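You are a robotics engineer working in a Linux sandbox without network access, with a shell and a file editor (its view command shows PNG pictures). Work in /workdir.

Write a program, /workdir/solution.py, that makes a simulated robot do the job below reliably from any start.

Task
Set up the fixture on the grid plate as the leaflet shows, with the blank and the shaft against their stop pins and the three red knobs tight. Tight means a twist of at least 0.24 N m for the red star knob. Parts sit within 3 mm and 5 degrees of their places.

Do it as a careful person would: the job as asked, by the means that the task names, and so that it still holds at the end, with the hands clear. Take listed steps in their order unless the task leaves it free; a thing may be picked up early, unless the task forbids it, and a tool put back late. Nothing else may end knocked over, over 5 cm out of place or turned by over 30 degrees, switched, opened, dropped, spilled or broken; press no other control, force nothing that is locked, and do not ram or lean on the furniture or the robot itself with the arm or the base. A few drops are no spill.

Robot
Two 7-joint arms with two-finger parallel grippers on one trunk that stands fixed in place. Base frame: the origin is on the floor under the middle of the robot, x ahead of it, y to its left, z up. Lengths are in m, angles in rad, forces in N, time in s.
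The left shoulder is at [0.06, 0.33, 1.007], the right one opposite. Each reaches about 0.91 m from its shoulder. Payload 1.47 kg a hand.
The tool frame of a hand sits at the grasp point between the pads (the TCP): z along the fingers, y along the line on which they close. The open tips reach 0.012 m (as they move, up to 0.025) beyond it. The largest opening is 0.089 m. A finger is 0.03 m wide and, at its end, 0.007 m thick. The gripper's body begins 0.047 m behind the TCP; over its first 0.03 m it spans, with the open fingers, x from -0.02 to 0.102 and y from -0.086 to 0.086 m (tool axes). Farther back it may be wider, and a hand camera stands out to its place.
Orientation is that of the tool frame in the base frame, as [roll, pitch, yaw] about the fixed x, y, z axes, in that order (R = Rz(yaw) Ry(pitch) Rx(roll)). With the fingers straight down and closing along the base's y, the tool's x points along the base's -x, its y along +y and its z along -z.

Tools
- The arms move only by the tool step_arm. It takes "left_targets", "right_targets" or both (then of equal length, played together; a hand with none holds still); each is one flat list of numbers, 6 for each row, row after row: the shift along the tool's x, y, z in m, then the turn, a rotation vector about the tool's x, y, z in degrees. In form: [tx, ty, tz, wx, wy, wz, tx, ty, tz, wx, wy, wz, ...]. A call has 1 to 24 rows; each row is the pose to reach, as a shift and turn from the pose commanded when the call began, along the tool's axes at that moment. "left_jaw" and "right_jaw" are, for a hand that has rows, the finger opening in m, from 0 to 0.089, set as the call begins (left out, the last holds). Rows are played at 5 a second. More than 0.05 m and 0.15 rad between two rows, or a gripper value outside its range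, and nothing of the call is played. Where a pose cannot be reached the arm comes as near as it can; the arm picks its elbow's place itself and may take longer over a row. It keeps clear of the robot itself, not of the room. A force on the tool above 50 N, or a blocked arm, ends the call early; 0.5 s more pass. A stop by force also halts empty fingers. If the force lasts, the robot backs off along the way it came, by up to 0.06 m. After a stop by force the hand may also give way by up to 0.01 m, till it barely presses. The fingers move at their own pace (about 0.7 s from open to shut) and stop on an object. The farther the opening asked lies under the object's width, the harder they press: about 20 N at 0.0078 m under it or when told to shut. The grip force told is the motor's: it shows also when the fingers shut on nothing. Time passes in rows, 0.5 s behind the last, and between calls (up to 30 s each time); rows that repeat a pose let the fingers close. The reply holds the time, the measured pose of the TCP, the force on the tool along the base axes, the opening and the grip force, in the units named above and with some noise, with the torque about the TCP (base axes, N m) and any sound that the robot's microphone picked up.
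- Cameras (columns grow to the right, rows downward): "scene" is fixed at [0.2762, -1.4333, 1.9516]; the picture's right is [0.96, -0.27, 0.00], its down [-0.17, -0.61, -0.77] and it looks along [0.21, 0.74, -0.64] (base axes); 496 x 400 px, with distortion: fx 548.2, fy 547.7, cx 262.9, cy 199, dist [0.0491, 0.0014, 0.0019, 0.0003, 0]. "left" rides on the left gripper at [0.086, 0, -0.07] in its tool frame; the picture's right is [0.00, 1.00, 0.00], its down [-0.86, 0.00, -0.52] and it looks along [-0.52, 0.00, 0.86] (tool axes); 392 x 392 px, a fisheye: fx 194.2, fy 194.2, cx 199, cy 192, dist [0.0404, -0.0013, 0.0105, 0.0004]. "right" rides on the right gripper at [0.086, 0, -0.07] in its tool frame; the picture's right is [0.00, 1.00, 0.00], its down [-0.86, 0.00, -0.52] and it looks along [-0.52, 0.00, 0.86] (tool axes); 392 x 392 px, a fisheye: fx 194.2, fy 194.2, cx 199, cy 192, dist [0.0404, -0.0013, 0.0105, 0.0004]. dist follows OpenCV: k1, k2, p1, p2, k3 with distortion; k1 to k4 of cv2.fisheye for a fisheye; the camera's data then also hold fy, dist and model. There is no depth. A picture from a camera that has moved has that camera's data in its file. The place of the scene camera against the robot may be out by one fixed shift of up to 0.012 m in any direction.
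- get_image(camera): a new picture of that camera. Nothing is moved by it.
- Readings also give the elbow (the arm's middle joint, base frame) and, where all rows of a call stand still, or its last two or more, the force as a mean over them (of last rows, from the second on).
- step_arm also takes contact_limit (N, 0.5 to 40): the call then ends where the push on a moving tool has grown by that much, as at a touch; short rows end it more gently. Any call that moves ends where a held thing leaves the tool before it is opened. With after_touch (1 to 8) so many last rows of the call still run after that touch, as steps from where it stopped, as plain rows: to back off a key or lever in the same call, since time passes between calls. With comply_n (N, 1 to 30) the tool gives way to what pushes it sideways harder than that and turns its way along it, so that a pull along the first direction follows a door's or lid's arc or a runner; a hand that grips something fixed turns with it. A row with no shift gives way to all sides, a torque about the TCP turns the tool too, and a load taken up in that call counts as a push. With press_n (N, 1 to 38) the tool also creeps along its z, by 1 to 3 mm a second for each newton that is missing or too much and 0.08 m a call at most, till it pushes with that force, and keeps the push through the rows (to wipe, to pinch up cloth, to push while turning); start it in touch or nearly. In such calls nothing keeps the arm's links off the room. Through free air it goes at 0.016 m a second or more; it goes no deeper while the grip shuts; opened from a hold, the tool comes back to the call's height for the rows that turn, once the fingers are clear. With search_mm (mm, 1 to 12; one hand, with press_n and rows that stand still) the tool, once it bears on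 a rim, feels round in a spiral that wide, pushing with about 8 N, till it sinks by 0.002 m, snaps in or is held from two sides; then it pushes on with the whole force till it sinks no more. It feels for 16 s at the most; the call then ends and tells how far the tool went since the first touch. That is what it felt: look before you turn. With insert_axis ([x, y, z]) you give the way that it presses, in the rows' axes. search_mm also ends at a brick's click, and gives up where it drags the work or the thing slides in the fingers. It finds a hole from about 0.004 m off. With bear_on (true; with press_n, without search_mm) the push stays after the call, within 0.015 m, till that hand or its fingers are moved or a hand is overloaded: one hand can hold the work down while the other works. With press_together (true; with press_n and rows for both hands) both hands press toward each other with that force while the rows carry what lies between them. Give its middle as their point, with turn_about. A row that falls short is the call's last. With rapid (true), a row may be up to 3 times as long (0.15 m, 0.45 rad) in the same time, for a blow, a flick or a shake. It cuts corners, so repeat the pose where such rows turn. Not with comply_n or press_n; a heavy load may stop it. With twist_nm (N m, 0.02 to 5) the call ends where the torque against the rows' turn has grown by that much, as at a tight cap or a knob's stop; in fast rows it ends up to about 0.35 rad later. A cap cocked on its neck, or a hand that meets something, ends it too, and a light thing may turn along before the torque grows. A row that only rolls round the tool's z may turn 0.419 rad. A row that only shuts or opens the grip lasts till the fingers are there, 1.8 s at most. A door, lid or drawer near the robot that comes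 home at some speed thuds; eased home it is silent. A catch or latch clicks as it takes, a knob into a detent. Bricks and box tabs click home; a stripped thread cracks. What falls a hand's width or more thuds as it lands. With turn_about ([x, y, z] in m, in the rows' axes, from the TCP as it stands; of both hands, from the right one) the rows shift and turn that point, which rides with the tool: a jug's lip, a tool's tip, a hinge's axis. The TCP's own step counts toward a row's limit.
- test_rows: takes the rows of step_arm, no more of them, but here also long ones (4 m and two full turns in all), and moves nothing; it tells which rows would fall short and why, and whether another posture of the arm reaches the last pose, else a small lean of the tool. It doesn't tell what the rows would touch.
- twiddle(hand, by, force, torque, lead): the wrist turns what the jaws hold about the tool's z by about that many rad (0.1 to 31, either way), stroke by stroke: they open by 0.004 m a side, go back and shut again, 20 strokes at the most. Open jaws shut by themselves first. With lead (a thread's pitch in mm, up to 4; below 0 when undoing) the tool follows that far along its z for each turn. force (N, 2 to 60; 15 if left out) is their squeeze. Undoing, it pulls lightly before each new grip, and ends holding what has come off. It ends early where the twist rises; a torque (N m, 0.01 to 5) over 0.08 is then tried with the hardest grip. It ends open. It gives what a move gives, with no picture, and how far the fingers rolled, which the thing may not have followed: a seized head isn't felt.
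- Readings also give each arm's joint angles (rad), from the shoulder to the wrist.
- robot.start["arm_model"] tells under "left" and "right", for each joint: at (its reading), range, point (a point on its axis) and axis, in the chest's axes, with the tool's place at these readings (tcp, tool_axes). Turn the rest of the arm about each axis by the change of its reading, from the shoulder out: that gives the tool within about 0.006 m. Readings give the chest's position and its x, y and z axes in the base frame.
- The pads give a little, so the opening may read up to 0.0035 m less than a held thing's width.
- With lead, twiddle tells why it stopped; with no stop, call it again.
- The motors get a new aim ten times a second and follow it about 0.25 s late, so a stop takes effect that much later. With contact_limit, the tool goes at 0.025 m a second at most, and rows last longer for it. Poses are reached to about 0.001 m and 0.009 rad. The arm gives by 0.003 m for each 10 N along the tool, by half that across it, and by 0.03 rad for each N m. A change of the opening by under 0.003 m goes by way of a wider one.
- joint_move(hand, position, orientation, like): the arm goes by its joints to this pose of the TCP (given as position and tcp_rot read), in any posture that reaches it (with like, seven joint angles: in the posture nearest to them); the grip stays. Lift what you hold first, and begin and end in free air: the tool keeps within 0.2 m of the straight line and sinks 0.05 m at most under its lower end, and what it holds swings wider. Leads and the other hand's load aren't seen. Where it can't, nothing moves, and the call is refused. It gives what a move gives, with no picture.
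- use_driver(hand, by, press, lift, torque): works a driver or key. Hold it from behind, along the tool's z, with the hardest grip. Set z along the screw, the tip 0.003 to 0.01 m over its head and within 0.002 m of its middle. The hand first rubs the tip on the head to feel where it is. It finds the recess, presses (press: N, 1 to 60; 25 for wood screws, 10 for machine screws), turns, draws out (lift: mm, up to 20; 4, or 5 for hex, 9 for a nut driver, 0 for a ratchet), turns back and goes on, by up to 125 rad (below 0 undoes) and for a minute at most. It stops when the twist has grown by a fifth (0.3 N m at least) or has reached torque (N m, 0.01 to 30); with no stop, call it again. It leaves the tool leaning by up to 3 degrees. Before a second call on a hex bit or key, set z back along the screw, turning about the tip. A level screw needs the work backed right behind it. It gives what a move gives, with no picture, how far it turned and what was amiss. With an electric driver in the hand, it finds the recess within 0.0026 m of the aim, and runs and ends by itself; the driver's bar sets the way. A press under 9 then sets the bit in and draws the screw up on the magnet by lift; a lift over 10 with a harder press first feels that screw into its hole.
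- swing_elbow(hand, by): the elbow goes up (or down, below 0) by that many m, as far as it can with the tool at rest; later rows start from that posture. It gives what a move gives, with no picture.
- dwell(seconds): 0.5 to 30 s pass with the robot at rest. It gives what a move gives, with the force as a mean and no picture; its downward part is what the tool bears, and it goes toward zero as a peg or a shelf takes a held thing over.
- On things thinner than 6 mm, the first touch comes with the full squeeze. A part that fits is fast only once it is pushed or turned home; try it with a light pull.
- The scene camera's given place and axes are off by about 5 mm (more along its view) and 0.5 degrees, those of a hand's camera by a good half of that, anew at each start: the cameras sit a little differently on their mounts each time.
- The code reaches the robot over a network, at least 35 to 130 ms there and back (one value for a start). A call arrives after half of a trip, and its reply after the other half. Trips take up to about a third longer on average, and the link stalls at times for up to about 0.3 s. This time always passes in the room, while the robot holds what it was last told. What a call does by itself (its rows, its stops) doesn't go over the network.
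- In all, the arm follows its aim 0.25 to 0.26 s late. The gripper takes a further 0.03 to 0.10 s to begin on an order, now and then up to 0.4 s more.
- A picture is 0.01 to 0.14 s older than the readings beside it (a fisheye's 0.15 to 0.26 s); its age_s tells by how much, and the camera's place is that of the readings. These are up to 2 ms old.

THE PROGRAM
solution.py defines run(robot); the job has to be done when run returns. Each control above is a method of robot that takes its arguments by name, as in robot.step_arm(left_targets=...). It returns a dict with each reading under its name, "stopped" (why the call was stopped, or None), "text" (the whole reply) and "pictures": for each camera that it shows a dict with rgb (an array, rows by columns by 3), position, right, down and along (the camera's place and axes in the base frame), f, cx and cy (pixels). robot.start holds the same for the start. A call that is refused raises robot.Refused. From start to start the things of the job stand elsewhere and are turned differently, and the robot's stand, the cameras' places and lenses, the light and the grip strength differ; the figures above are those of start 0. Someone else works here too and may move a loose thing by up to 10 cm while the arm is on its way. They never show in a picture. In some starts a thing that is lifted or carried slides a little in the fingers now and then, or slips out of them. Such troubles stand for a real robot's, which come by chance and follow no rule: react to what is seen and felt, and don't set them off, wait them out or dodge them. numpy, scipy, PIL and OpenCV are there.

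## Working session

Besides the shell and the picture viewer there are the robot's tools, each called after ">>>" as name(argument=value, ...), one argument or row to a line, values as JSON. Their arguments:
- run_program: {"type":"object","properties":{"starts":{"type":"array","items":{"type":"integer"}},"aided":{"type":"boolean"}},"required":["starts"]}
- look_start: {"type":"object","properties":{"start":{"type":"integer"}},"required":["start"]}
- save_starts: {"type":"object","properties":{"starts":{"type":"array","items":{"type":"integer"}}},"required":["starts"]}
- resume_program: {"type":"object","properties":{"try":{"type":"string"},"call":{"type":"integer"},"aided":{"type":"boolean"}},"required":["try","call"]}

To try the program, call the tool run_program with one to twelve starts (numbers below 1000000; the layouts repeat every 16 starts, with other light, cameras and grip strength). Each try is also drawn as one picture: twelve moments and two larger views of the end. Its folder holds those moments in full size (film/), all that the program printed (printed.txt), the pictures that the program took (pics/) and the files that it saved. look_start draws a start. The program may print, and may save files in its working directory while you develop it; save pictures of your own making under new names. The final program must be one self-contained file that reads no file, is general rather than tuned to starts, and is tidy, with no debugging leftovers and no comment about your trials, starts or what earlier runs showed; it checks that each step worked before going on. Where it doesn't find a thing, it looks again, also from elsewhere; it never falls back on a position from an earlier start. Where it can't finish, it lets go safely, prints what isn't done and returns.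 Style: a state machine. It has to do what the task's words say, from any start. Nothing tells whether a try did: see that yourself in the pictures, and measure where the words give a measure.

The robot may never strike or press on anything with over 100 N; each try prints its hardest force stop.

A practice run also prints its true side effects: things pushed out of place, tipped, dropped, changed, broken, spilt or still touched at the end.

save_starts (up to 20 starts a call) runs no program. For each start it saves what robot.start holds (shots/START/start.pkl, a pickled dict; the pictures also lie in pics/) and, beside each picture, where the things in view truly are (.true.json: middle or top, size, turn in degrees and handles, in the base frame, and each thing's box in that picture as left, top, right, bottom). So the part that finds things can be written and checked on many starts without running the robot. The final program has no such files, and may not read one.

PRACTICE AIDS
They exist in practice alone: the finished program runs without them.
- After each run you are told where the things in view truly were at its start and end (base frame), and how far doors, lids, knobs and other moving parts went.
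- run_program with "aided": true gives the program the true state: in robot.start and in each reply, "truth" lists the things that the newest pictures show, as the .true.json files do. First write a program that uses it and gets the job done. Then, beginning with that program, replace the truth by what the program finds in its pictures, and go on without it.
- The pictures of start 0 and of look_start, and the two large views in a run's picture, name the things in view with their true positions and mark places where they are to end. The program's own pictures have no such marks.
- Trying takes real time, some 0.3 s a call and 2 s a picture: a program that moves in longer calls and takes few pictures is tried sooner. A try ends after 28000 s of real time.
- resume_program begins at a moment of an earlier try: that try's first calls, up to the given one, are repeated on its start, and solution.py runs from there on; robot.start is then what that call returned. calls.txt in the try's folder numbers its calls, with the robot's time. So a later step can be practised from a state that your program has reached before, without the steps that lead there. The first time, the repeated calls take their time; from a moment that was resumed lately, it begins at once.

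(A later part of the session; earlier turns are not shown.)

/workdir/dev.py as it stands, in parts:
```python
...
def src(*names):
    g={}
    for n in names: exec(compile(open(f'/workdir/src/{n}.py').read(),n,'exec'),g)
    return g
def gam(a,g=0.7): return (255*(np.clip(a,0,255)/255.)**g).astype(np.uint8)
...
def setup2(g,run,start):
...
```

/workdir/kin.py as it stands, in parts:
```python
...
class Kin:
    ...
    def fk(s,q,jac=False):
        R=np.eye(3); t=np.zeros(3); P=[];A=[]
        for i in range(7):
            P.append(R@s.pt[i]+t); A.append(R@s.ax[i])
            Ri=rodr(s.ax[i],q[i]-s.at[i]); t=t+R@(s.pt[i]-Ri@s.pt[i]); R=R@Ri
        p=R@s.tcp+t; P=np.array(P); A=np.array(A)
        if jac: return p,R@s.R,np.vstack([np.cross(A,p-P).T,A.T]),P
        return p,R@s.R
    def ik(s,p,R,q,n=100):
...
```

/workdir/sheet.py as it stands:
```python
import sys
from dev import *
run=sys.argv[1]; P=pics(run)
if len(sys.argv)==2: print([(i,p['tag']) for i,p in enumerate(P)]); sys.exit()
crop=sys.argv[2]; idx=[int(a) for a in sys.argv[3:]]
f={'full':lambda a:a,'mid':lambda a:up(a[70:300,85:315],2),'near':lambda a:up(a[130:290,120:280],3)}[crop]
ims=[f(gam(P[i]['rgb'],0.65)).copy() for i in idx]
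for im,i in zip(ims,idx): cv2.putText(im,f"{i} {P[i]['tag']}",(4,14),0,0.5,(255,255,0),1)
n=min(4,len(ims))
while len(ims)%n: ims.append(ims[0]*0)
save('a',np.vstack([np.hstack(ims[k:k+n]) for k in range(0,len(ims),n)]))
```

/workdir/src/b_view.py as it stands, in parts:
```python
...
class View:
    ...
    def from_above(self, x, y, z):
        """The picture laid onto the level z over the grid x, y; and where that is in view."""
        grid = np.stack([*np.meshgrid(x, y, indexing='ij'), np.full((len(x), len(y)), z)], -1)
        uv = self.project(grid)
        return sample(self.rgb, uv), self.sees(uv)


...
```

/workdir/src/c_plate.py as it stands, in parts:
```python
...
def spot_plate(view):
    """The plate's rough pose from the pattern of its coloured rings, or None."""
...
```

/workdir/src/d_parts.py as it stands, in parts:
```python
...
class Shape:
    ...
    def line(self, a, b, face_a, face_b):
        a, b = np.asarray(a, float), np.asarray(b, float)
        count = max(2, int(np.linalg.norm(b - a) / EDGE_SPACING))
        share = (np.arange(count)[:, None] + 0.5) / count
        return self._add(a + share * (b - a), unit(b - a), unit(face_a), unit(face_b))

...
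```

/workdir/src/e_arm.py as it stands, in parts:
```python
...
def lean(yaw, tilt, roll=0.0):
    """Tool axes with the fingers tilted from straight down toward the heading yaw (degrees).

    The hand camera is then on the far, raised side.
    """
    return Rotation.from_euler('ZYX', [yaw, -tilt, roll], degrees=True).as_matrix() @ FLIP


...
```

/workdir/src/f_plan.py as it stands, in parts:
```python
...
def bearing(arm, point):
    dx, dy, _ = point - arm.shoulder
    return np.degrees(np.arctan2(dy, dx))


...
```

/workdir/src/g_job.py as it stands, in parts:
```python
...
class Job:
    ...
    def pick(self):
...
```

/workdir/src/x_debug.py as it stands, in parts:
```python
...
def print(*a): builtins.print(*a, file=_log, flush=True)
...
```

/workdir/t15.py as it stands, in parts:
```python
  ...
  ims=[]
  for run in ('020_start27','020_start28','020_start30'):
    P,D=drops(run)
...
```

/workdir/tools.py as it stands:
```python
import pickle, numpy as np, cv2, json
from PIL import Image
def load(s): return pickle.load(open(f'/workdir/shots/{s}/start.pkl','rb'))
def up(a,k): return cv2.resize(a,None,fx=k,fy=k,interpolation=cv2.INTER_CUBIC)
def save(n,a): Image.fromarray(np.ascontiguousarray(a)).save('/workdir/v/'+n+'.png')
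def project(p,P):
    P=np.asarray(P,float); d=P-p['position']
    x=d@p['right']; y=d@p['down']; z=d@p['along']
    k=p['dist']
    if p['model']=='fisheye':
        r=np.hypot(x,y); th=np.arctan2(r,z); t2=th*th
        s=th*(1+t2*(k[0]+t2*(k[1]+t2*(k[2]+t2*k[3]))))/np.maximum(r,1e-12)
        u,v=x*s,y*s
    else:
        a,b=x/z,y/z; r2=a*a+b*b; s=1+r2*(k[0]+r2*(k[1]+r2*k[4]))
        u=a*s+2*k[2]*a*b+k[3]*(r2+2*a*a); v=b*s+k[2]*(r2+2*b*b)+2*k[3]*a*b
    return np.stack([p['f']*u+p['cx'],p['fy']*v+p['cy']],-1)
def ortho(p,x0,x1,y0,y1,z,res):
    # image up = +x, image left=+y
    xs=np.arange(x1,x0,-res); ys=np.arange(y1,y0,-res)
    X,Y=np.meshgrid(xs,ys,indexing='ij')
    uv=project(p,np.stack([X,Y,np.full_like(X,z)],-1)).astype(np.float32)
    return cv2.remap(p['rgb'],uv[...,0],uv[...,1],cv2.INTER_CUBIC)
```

View /workdir/v/b.png

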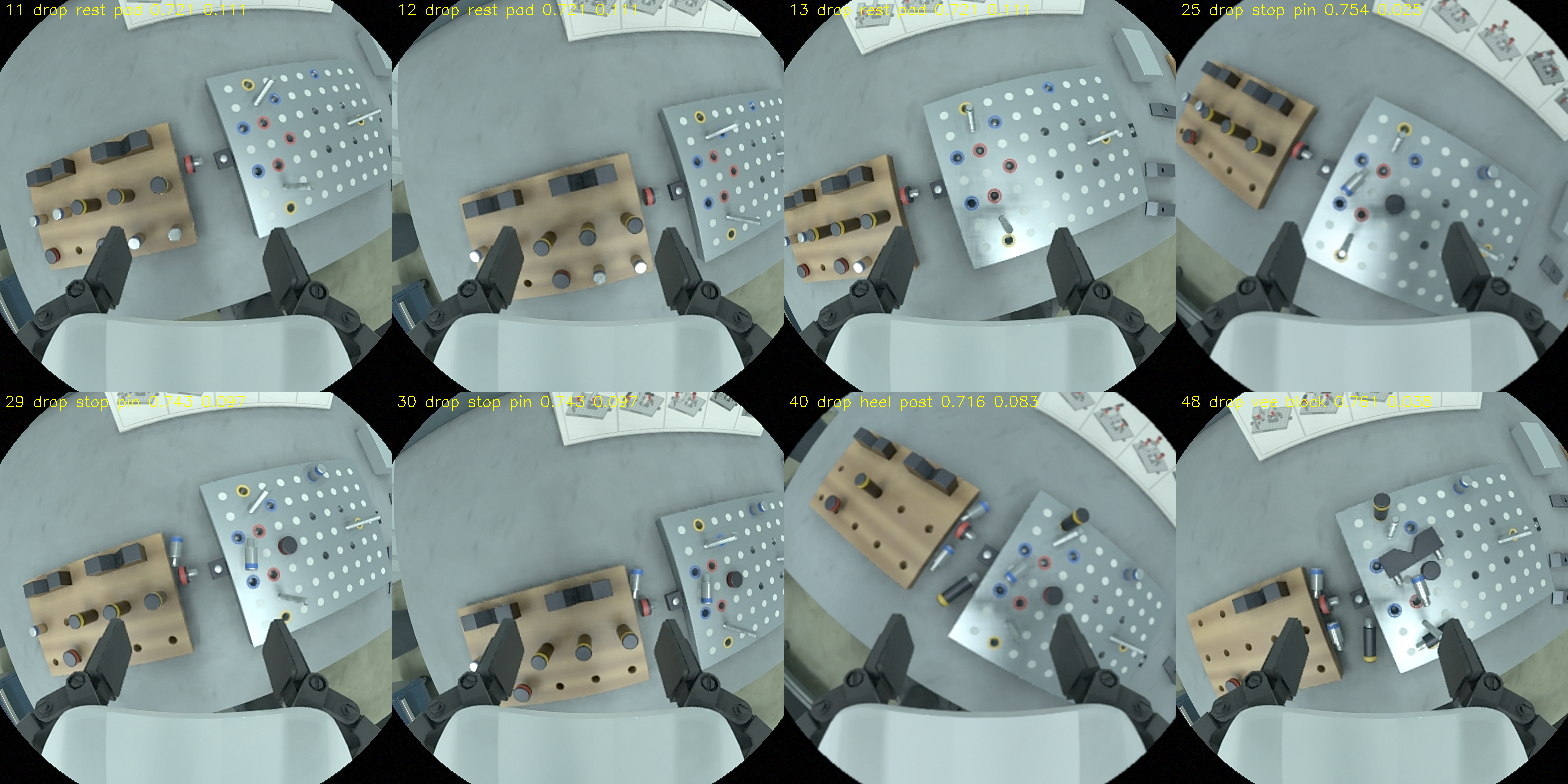

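View /workdir/v/a.png

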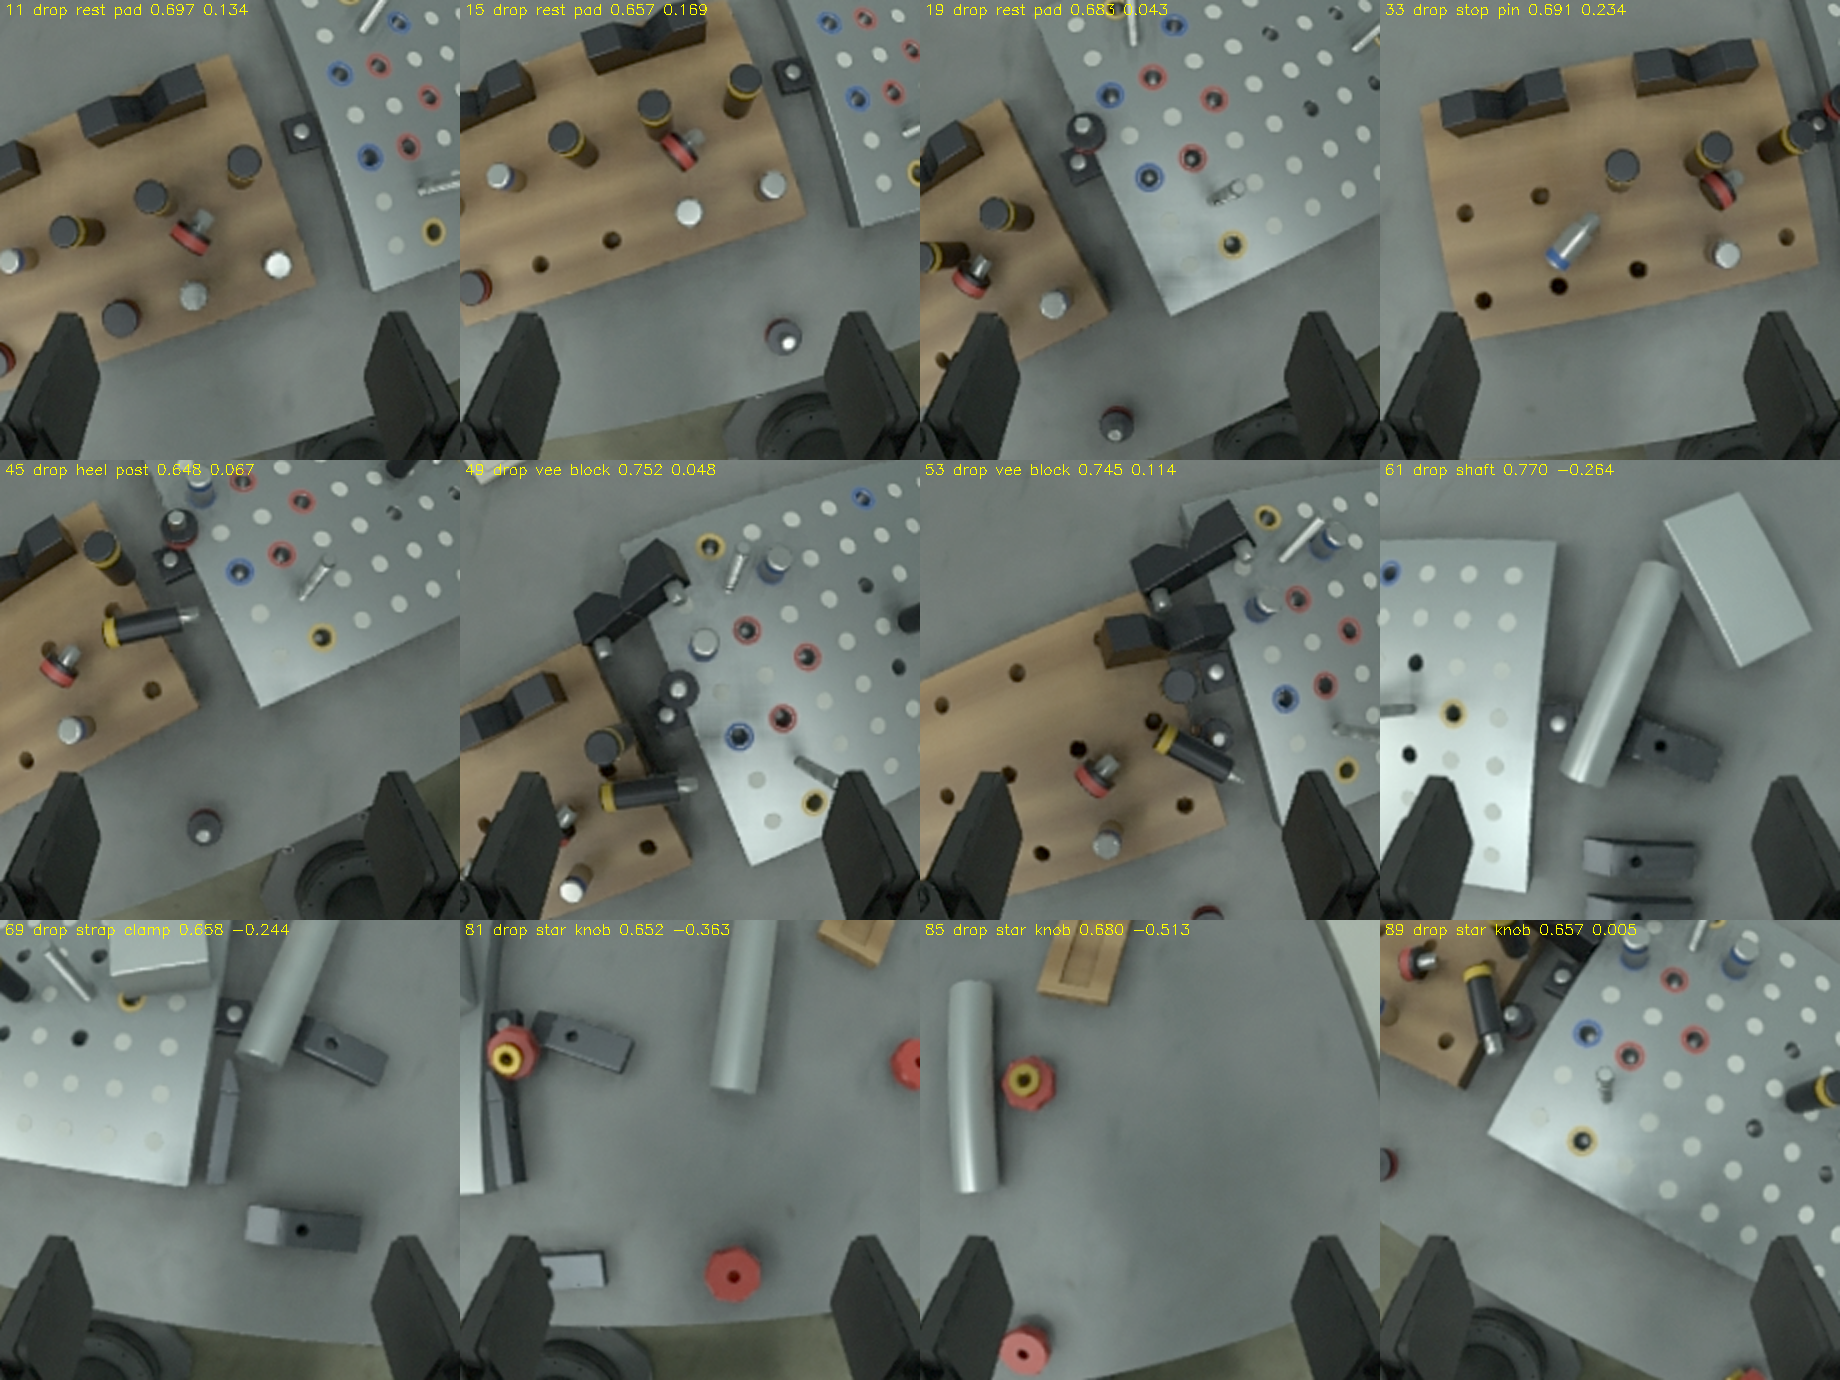

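```bash
cd /workdir
cat > t16.py <<'E'
from dev import *
from kin import *
g=src('a_head','b_view','c_plate','d_parts','e_arm','f_plan'); globals().update(g)
d=load(0)
print(d['arm_model']['right']['range'])
for h,s,y in (('right',-1,-0.14),('left',1,0.0)):
    K=Kin(d['arm_model'][h],np.array(d['chest position']))
    q=np.array([-0.35*s,0.3,0,1.7,0,1.1,-0.15*s])
    sh=np.array([0.06,0.33*s,1.007])
    b=np.degrees(np.arctan2(y-sh[1],0.565-sh[0]))
    way=[(sh+[0.55,0.2*s,-0.02],10*s,12),((0.565,y,0.89),b,66),((0.565,y,0.77),b,66),((0.565,y,0.89),b,66),((0.565,y,0.89),b-s*70,-24),((0.565,y,0.78),b-s*70,-24)]
    prev=way[0]
    for w in way:
        for t in np.linspace(0,1,20):
            p=np.array(prev[0])*(1-t)+np.array(w[0])*t; R=lean(prev[1]*(1-t)+w[1]*t,prev[2]*(1-t)+w[2]*t)
            q,e=K.ik(p,R,q)
        print(h,np.round(p,3),round(w[1]),w[2],np.round(q,2),round(e,4),np.round(K.fk(q,True)[3][[3,5]],3).tolist()); prev=w
E
python3 t16.py
cat > t17.py <<'E'
from dev import *
g=src('a_head','b_view','c_plate','d_parts','e_arm','f_plan'); globals().update(g)
# front edge of the bench against the plate, in ortho views
ims=[]
for run in ('019_start1/','019_start2','019_start5','019_start6','019_start7','019_start8','019_start9','019_start10','020_start27','020_start28','020_start30','018_start3'):
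    P,nom,view=setup2(g,run,0)
    v=view(2); pl=spot_plate(view(0))
    x=np.arange(0.44,0.66,0.002); y=np.arange(-0.3,0.2,0.002)
    im=np.zeros((len(x),len(y),3)); n=np.zeros((len(x),len(y),1))
    for i in range(10):
        rgb,seen=view(i).from_above(x,y,0.74); im+=rgb*seen[...,None]; n+=seen[...,None]
    im=up(gam(100*im/np.maximum(n,1))[::-1,::-1].copy(),2)
    for xx in (0.5,0.55): cv2.line(im,(0,int((0.66-xx)/0.001)),(20,int((0.66-xx)/0.001)),(255,0,0),1)
    cv2.putText(im,f'{run} {np.round(pl.p,3)}',(2,12),0,0.45,(255,255,0),1); ims.append(im)
save('a',np.vstack([np.hstack(ims[k:k+3]) for k in range(0,12,3)]))
E
python3 t17.py
```

```text
[[-3.05433, 3.05433], [-2.02458, 2.05949], [-3.05433, 3.05433], [-0.05236, 3.15905], [-3.05433, 3.05433], [-1.65806, 3.10669], [-3.05433, 3.05433]]
right [ 0.61  -0.53   0.987] -10 12 [-0.07  0.23 -0.32  1.76  0.14  0.95 -0.27] 0.0 [[0.175, -0.355, 1.28], [0.493, -0.488, 1.213]]
right [ 0.565 -0.14   0.89 ] 21 66 [ 1.07  0.14 -0.7   2.42  3.05  0.53 -3.02] 0.0128 [[0.128, -0.277, 1.292], [0.379, -0.2, 1.059]]
right [ 0.565 -0.14   0.77 ] 21 66 [ 1.62  1.05 -1.06  2.41  3.05  0.88 -2.16] 0.0261 [[0.092, -0.061, 1.131], [0.348, -0.155, 0.909]]
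right [ 0.565 -0.14   0.89 ] 21 66 [ 1.9   0.96 -1.44  2.48  2.78  0.72 -1.93] 0.0 [[0.031, -0.083, 1.17], [0.339, -0.149, 1.015]]
right [ 0.565 -0.14   0.89 ] 91 -24 [ 1.46  1.07 -1.4   1.64  0.64  1.36 -1.59] 0.0 [[0.14, -0.076, 1.141], [0.488, -0.039, 1.115]]
right [ 0.565 -0.14   0.78 ] 91 -24 [ 1.42  1.2  -1.24  1.7   0.77  1.18 -1.57] 0.0 [[0.15, -0.061, 1.098], [0.488, -0.04, 1.005]]
left [0.61  0.53  0.987] 10 12 [-0.37  0.22  0.01  1.77  0.04  0.95 -0.21] 0.0 [[0.168, 0.372, 1.281], [0.491, 0.493, 1.213]]
left [0.565 0.    0.89 ] -33 66 [ 1.05  0.31 -0.47  2.18  3.05  0.47 -2.93] 0.0015 [[0.147, 0.226, 1.272], [0.393, 0.094, 1.058]]
left [0.565 0.    0.77 ] -33 66 [ 1.56  0.94 -0.92  2.17  3.05  0.77 -2.34] 0.0089 [[0.104, 0.075, 1.154], [0.364, 0.066, 0.919]]
left [0.565 0.    0.89 ] -33 66 [ 1.78  0.71 -1.2   2.21  2.82  0.57 -2.23] 0.0 [[0.066, 0.119, 1.217], [0.359, 0.063, 1.033]]
left [0.565 0.    0.89 ] -103 -24 [ 1.36  0.98 -1.08  1.3   0.43  1.39 -1.41] 0.0 [[0.159, 0.088, 1.149], [0.472, -0.07, 1.12]]
left [0.565 0.    0.78 ] -103 -24 [ 1.34  1.12 -0.99  1.38  0.51  1.2  -1.39] 0.0 [[0.165, 0.071, 1.108], [0.472, -0.069, 1.011]]Traceback (most recent call last):
  File "/workdir/t17.py", line 6, in <module>
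    P,nom,view=setup2(g,run,0)
               ~~~~~~^^^^^^^^^
  File "/workdir/dev.py", line 27, in setup2
    P=pics(run); nom={}
  File "/workdir/dev.py", line 21, in pics
    f=open(glob.glob(f'/workdir/runs/{run}*/pics.pkl')[0],'rb'); P=[]
           ~~~~~~~~~~~~~~~~~~~~~~~~~~~~~~~~~~~~~~~~~~~^^^
IndexError: list index out of range
```

View /workdir/v/a.png

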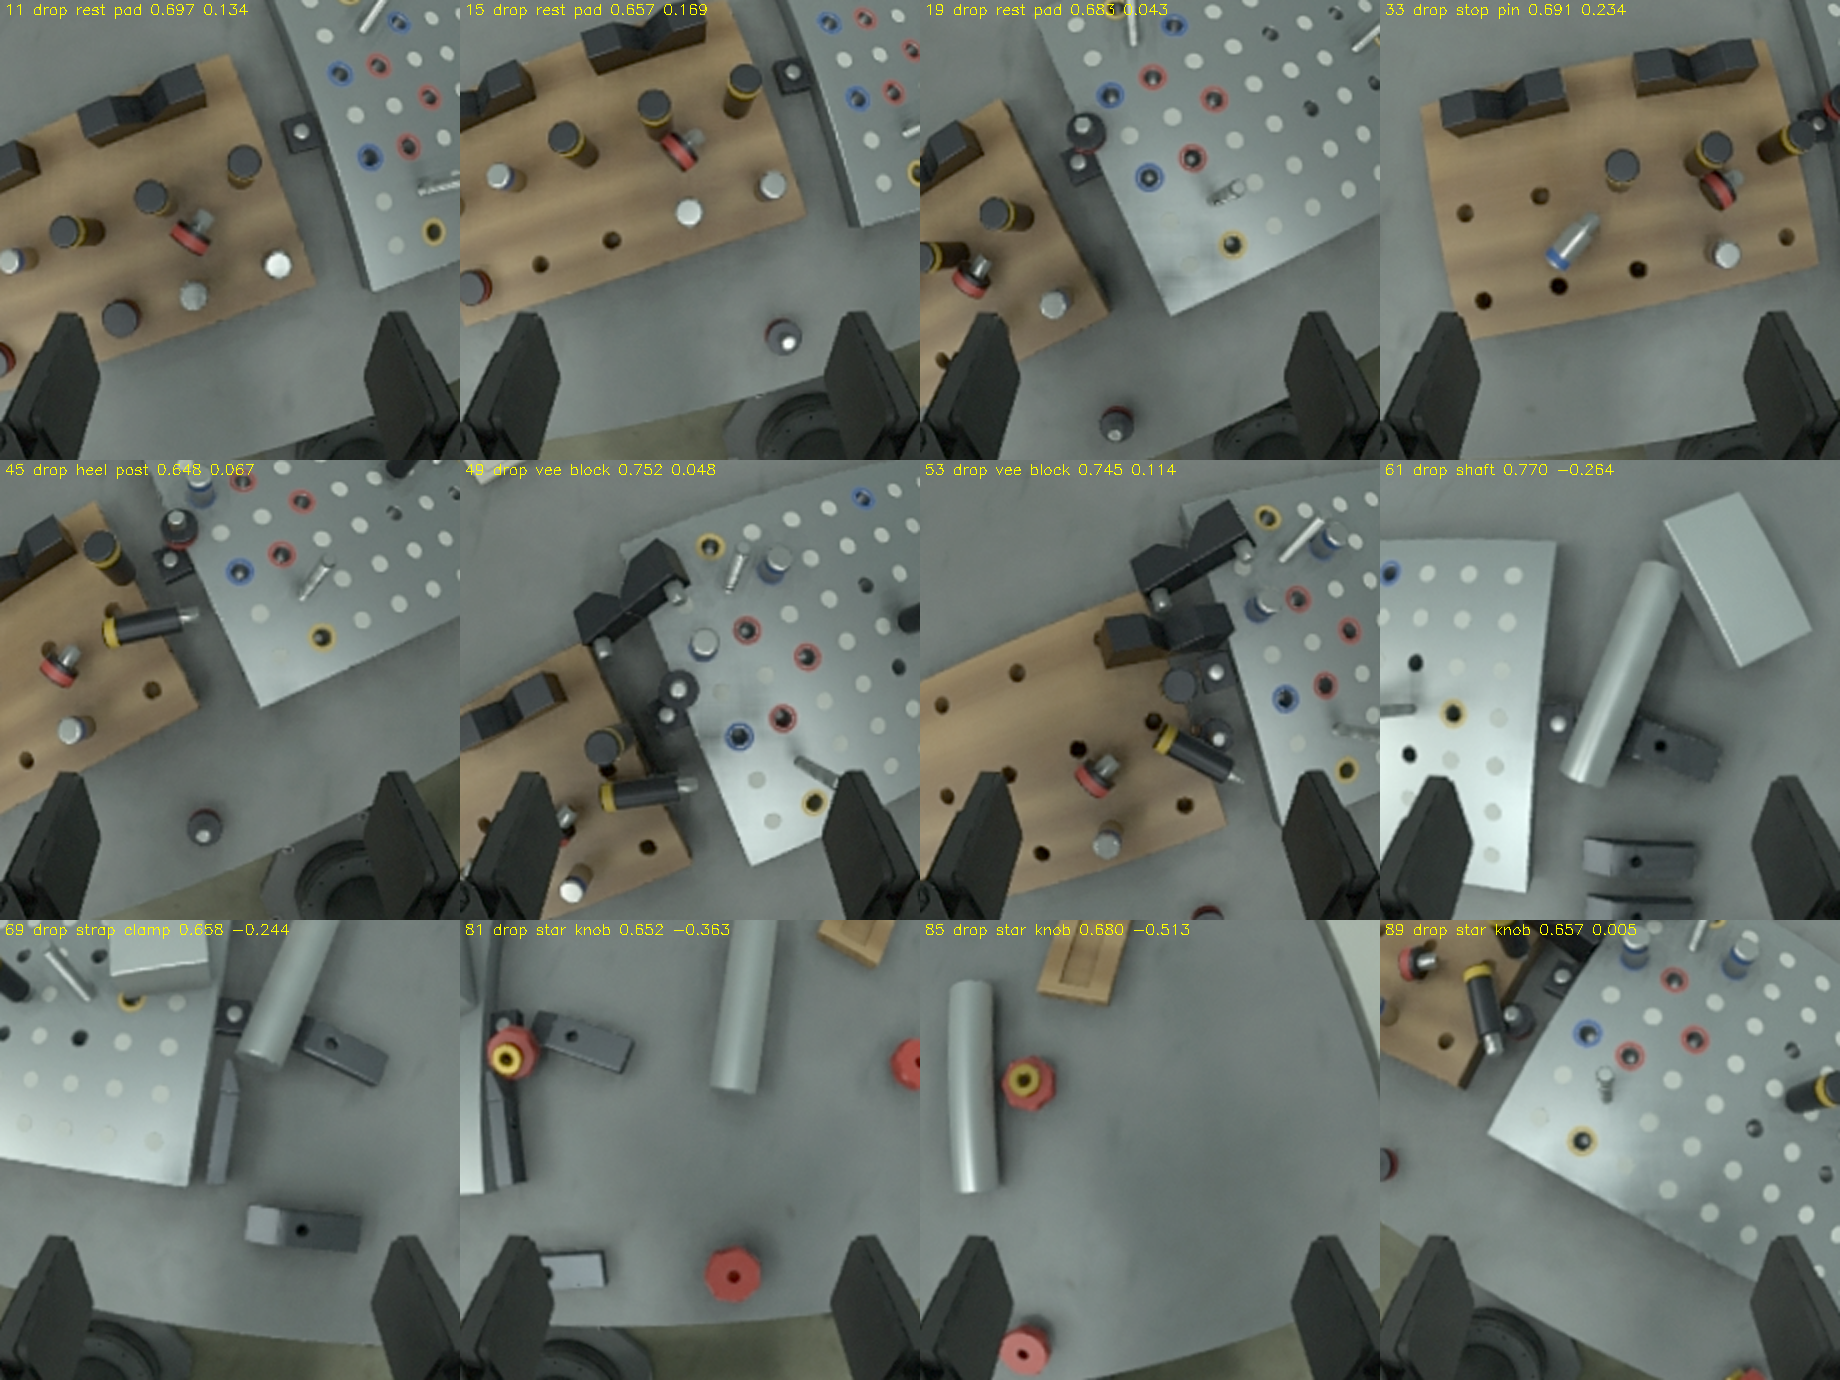

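```bash
cd /workdir && sed -i "s#'019_start1/',#'018_start1',#" t17.py && python3 t17.py && cat > t16.py <<'E'
from dev import *
from kin import *
g=src('a_head','b_view','c_plate','d_parts','e_arm','f_plan'); globals().update(g)
d=load(0)
for h,s,y in (('right',-1,-0.14),('right',-1,-0.33),('left',1,0.0)):
    K=Kin(d['arm_model'][h],np.array(d['chest position']))
    sh=np.array([0.06,0.33*s,1.007])
    b=np.degrees(np.arctan2(y-sh[1],0.565-sh[0]))
    q=np.array([np.radians(b),0.3,0,1.7,0,1.1,0])
    way=[((0.565,y,0.89),b,-24),((0.565,y,0.89),b,0),((0.565,y,0.89),b,30),((0.565,y,0.89),b,45),((0.565,y,0.89),b,66),((0.565,y,0.77),b,66),((0.565,y,0.89),b,66),((0.565,y,0.89),b,0),((0.565,y,0.89),b-s*70,-24),((0.565,y,0.78),b-s*70,-24)]
    prev=way[0]
    for w in way:
        for t in np.linspace(0,1,20):
            p=np.array(prev[0])*(1-t)+np.array(w[0])*t; R=lean(prev[1]*(1-t)+w[1]*t,prev[2]*(1-t)+w[2]*t)
            q,e=K.ik(p,R,q)
        print(h,np.round(p,3),round(w[1]),w[2],np.round(q,2),round(e,4),np.round(K.fk(q,True)[3][[3,5]],3).tolist()); prev=w
E
python3 t16.py
```

```text
right [ 0.565 -0.14   0.89 ] 21 -24 [ 0.36  0.67 -0.    1.28  0.    1.6  -0.  ] 0.0 [[0.269, -0.251, 1.203], [0.594, -0.129, 1.146]]
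right [ 0.565 -0.14   0.89 ] 21 0 [ 0.36  0.31 -0.    1.88  0.    0.96  0.  ] 0.0 [[0.19, -0.281, 1.27], [0.494, -0.167, 1.137]]
right [ 0.565 -0.14   0.89 ] 21 30 [0.36 0.1  0.   2.39 0.   0.12 0.  ] 0.0 [[0.137, -0.301, 1.293], [0.388, -0.207, 1.066]]
right [ 0.565 -0.14   0.89 ] 21 45 [ 0.36  0.15 -0.    2.55  0.   -0.35  0.  ] 0.0 [[0.15, -0.296, 1.289], [0.351, -0.22, 1.011]]
right [ 0.565 -0.14   0.89 ] 21 66 [ 0.36  0.42 -0.    2.61  0.   -1.04  0.  ] 0.0 [[0.217, -0.271, 1.253], [0.325, -0.23, 0.921]]
right [ 0.565 -0.14   0.77 ] 21 66 [ 0.36  0.89 -0.    2.41  0.   -1.31  0.  ] 0.0 [[0.304, -0.238, 1.151], [0.325, -0.23, 0.801]]
right [ 0.565 -0.14   0.89 ] 21 66 [ 0.36  0.42 -0.    2.61  0.   -1.04  0.  ] 0.0 [[0.217, -0.271, 1.253], [0.325, -0.23, 0.921]]
right [ 0.565 -0.14   0.89 ] 21 0 [0.36 0.31 0.   1.88 0.   0.96 0.  ] 0.0 [[0.19, -0.281, 1.27], [0.494, -0.167, 1.137]]
right [ 0.565 -0.14   0.89 ] 91 -24 [ 0.42  0.46  0.11  1.66 -0.43  1.27 -0.88] 0.0 [[0.219, -0.253, 1.247], [0.506, -0.084, 1.135]]
right [ 0.565 -0.14   0.78 ] 91 -24 [ 0.42  0.62  0.08  1.73 -0.48  1.05 -0.78] 0.0 [[0.253, -0.238, 1.214], [0.511, -0.089, 1.027]]
right [ 0.565 -0.33   0.89 ] 0 -24 [-0.    0.54 -0.    1.5   0.    1.52 -0.  ] 0.0 [[0.255, -0.33, 1.232], [0.596, -0.33, 1.146]]
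right [ 0.565 -0.33   0.89 ] 0 0 [-0.    0.2   0.    2.02  0.    0.92  0.  ] 0.0 [[0.17, -0.33, 1.284], [0.489, -0.33, 1.137]]
right [ 0.565 -0.33   0.89 ] 0 30 [-0.    0.    0.    2.52  0.    0.1   0.  ] 0.0 [[0.114, -0.33, 1.3], [0.376, -0.33, 1.066]]
right [ 0.565 -0.33   0.89 ] 0 45 [ 0.    0.07 -0.    2.67  0.   -0.38  0.  ] 0.0 [[0.132, -0.33, 1.296], [0.337, -0.33, 1.011]]
right [ 0.565 -0.33   0.89 ] 0 66 [ 0.    0.38 -0.    2.72  0.   -1.11  0.  ] 0.0 [[0.217, -0.33, 1.26], [0.309, -0.33, 0.921]]
right [ 0.565 -0.33   0.77 ] 0 66 [-0.    0.88 -0.    2.51  0.   -1.41  0.  ] 0.0 [[0.32, -0.33, 1.152], [0.309, -0.33, 0.801]]
right [ 0.565 -0.33   0.89 ] 0 66 [ 0.    0.38 -0.    2.72  0.   -1.11  0.  ] 0.0 [[0.217, -0.33, 1.26], [0.309, -0.33, 0.921]]
right [ 0.565 -0.33   0.89 ] 0 0 [ 0.    0.2  -0.    2.02  0.    0.92 -0.  ] 0.0 [[0.17, -0.33, 1.284], [0.489, -0.33, 1.137]]
right [ 0.565 -0.33   0.89 ] 70 -24 [ 0.06  0.35  0.1   1.83 -0.42  1.22 -0.86] 0.0 [[0.208, -0.315, 1.265], [0.53, -0.259, 1.136]]
right [ 0.565 -0.33   0.78 ] 70 -24 [ 0.07  0.53  0.08  1.89 -0.49  0.99 -0.75] 0.0 [[0.252, -0.312, 1.234], [0.533, -0.266, 1.028]]
left [0.565 0.    0.89 ] -33 -24 [ 0.58  1.18  0.    0.4  -0.    1.98  0.  ] 0.0005 [[0.303, 0.171, 1.071], [0.59, -0.017, 1.146]]
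left [0.565 0.    0.89 ] -33 0 [ 0.58  1.86  0.   -0.05 -0.    2.56  0.  ] 0.4533 [[0.282, 0.185, 0.873], [0.576, -0.007, 0.867]]
left [0.565 0.    0.89 ] -33 30 [ 0.58  2.06 -0.   -0.05  0.    2.79  0.  ] 0.7364 [[0.256, 0.202, 0.823], [0.543, 0.014, 0.748]]
left [0.565 0.    0.89 ] -33 45 [ 0.58  2.06 -0.   -0.05  0.    2.81  0.  ] 0.8115 [[0.256, 0.202, 0.823], [0.543, 0.015, 0.748]]
left [0.565 0.    0.89 ] -33 66 [ 0.58  2.06 -0.   -0.05  0.01  2.83  0.01] 0.9182 [[0.256, 0.203, 0.823], [0.544, 0.016, 0.748]]
left [0.565 0.    0.77 ] -33 66 [ 0.55  2.06 -0.02 -0.05  0.06  2.7   0.08] 0.8667 [[0.261, 0.21, 0.823], [0.553, 0.029, 0.748]]
left [0.565 0.    0.89 ] -33 66 [ 0.35  2.06 -0.16 -0.05  0.52  2.75  0.59] 0.916 [[0.283, 0.258, 0.824], [0.6, 0.127, 0.748]]
left [0.565 0.    0.89 ] -33 0 [0.4  1.66 3.05 0.64 2.96 2.96 3.05] 0.8847 [[0.332, 0.212, 1.031], [0.634, 0.072, 1.142]]
left [0.565 0.    0.89 ] -103 -24 [0.79 1.58 3.05 0.5  2.44 2.44 3.05] 0.5388 [[0.264, 0.119, 1.055], [0.498, -0.127, 1.146]]
left [0.565 0.    0.78 ] -103 -24 [0.78 1.76 3.05 0.52 2.5  2.33 3.05] 0.5751 [[0.268, 0.117, 1.003], [0.509, -0.135, 1.039]]
```

View /workdir/v/a.png

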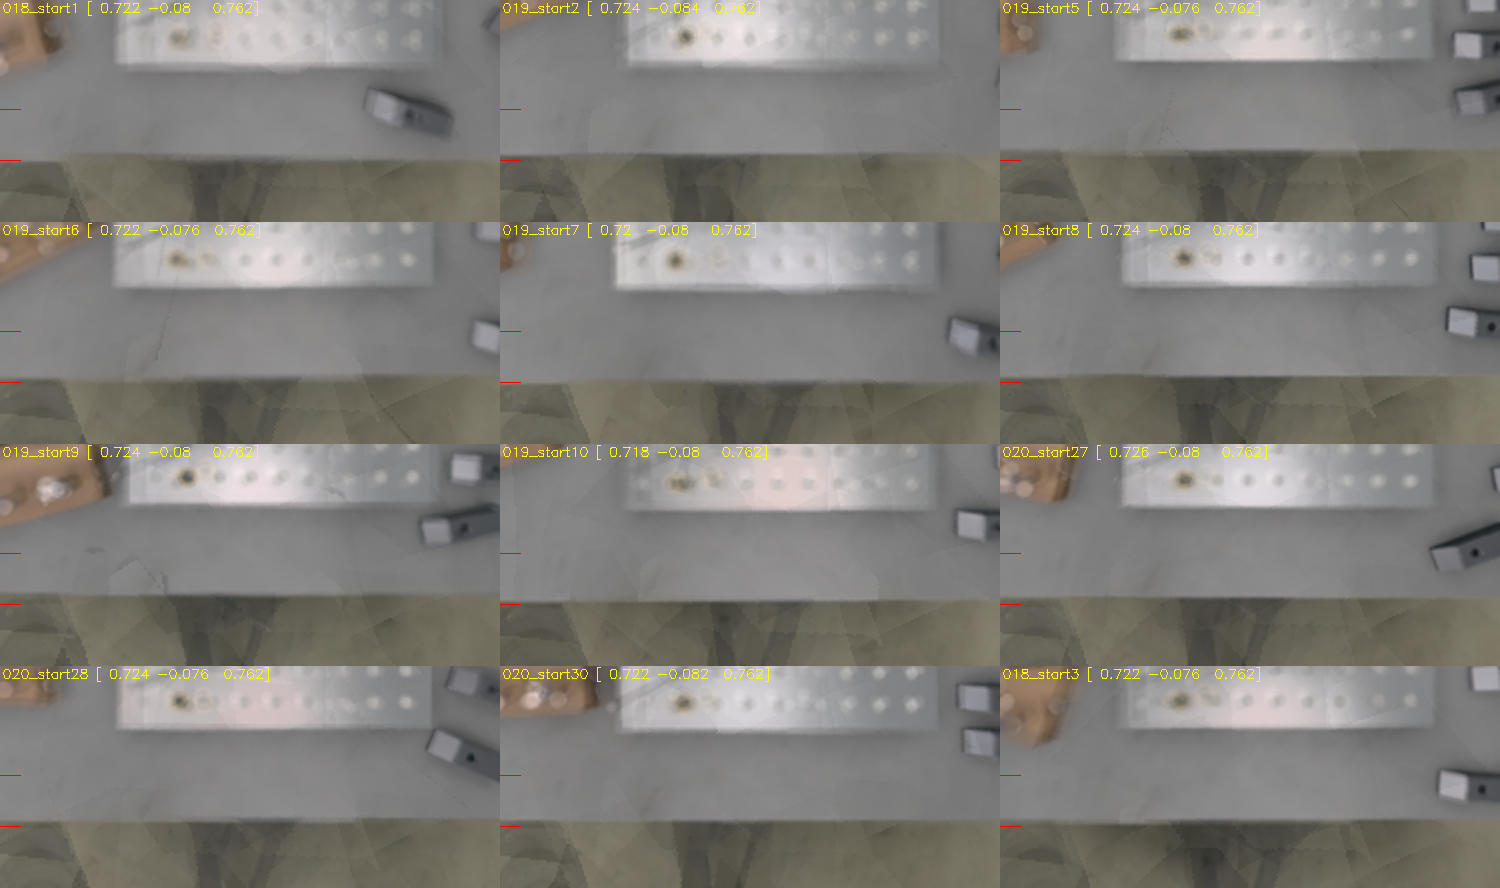

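```bash
cd /workdir && cp -r src src_old19
python3 sheet.py 020_start30 near 81 82 83 85 86 87 15 19
```

```text
(no output)
```

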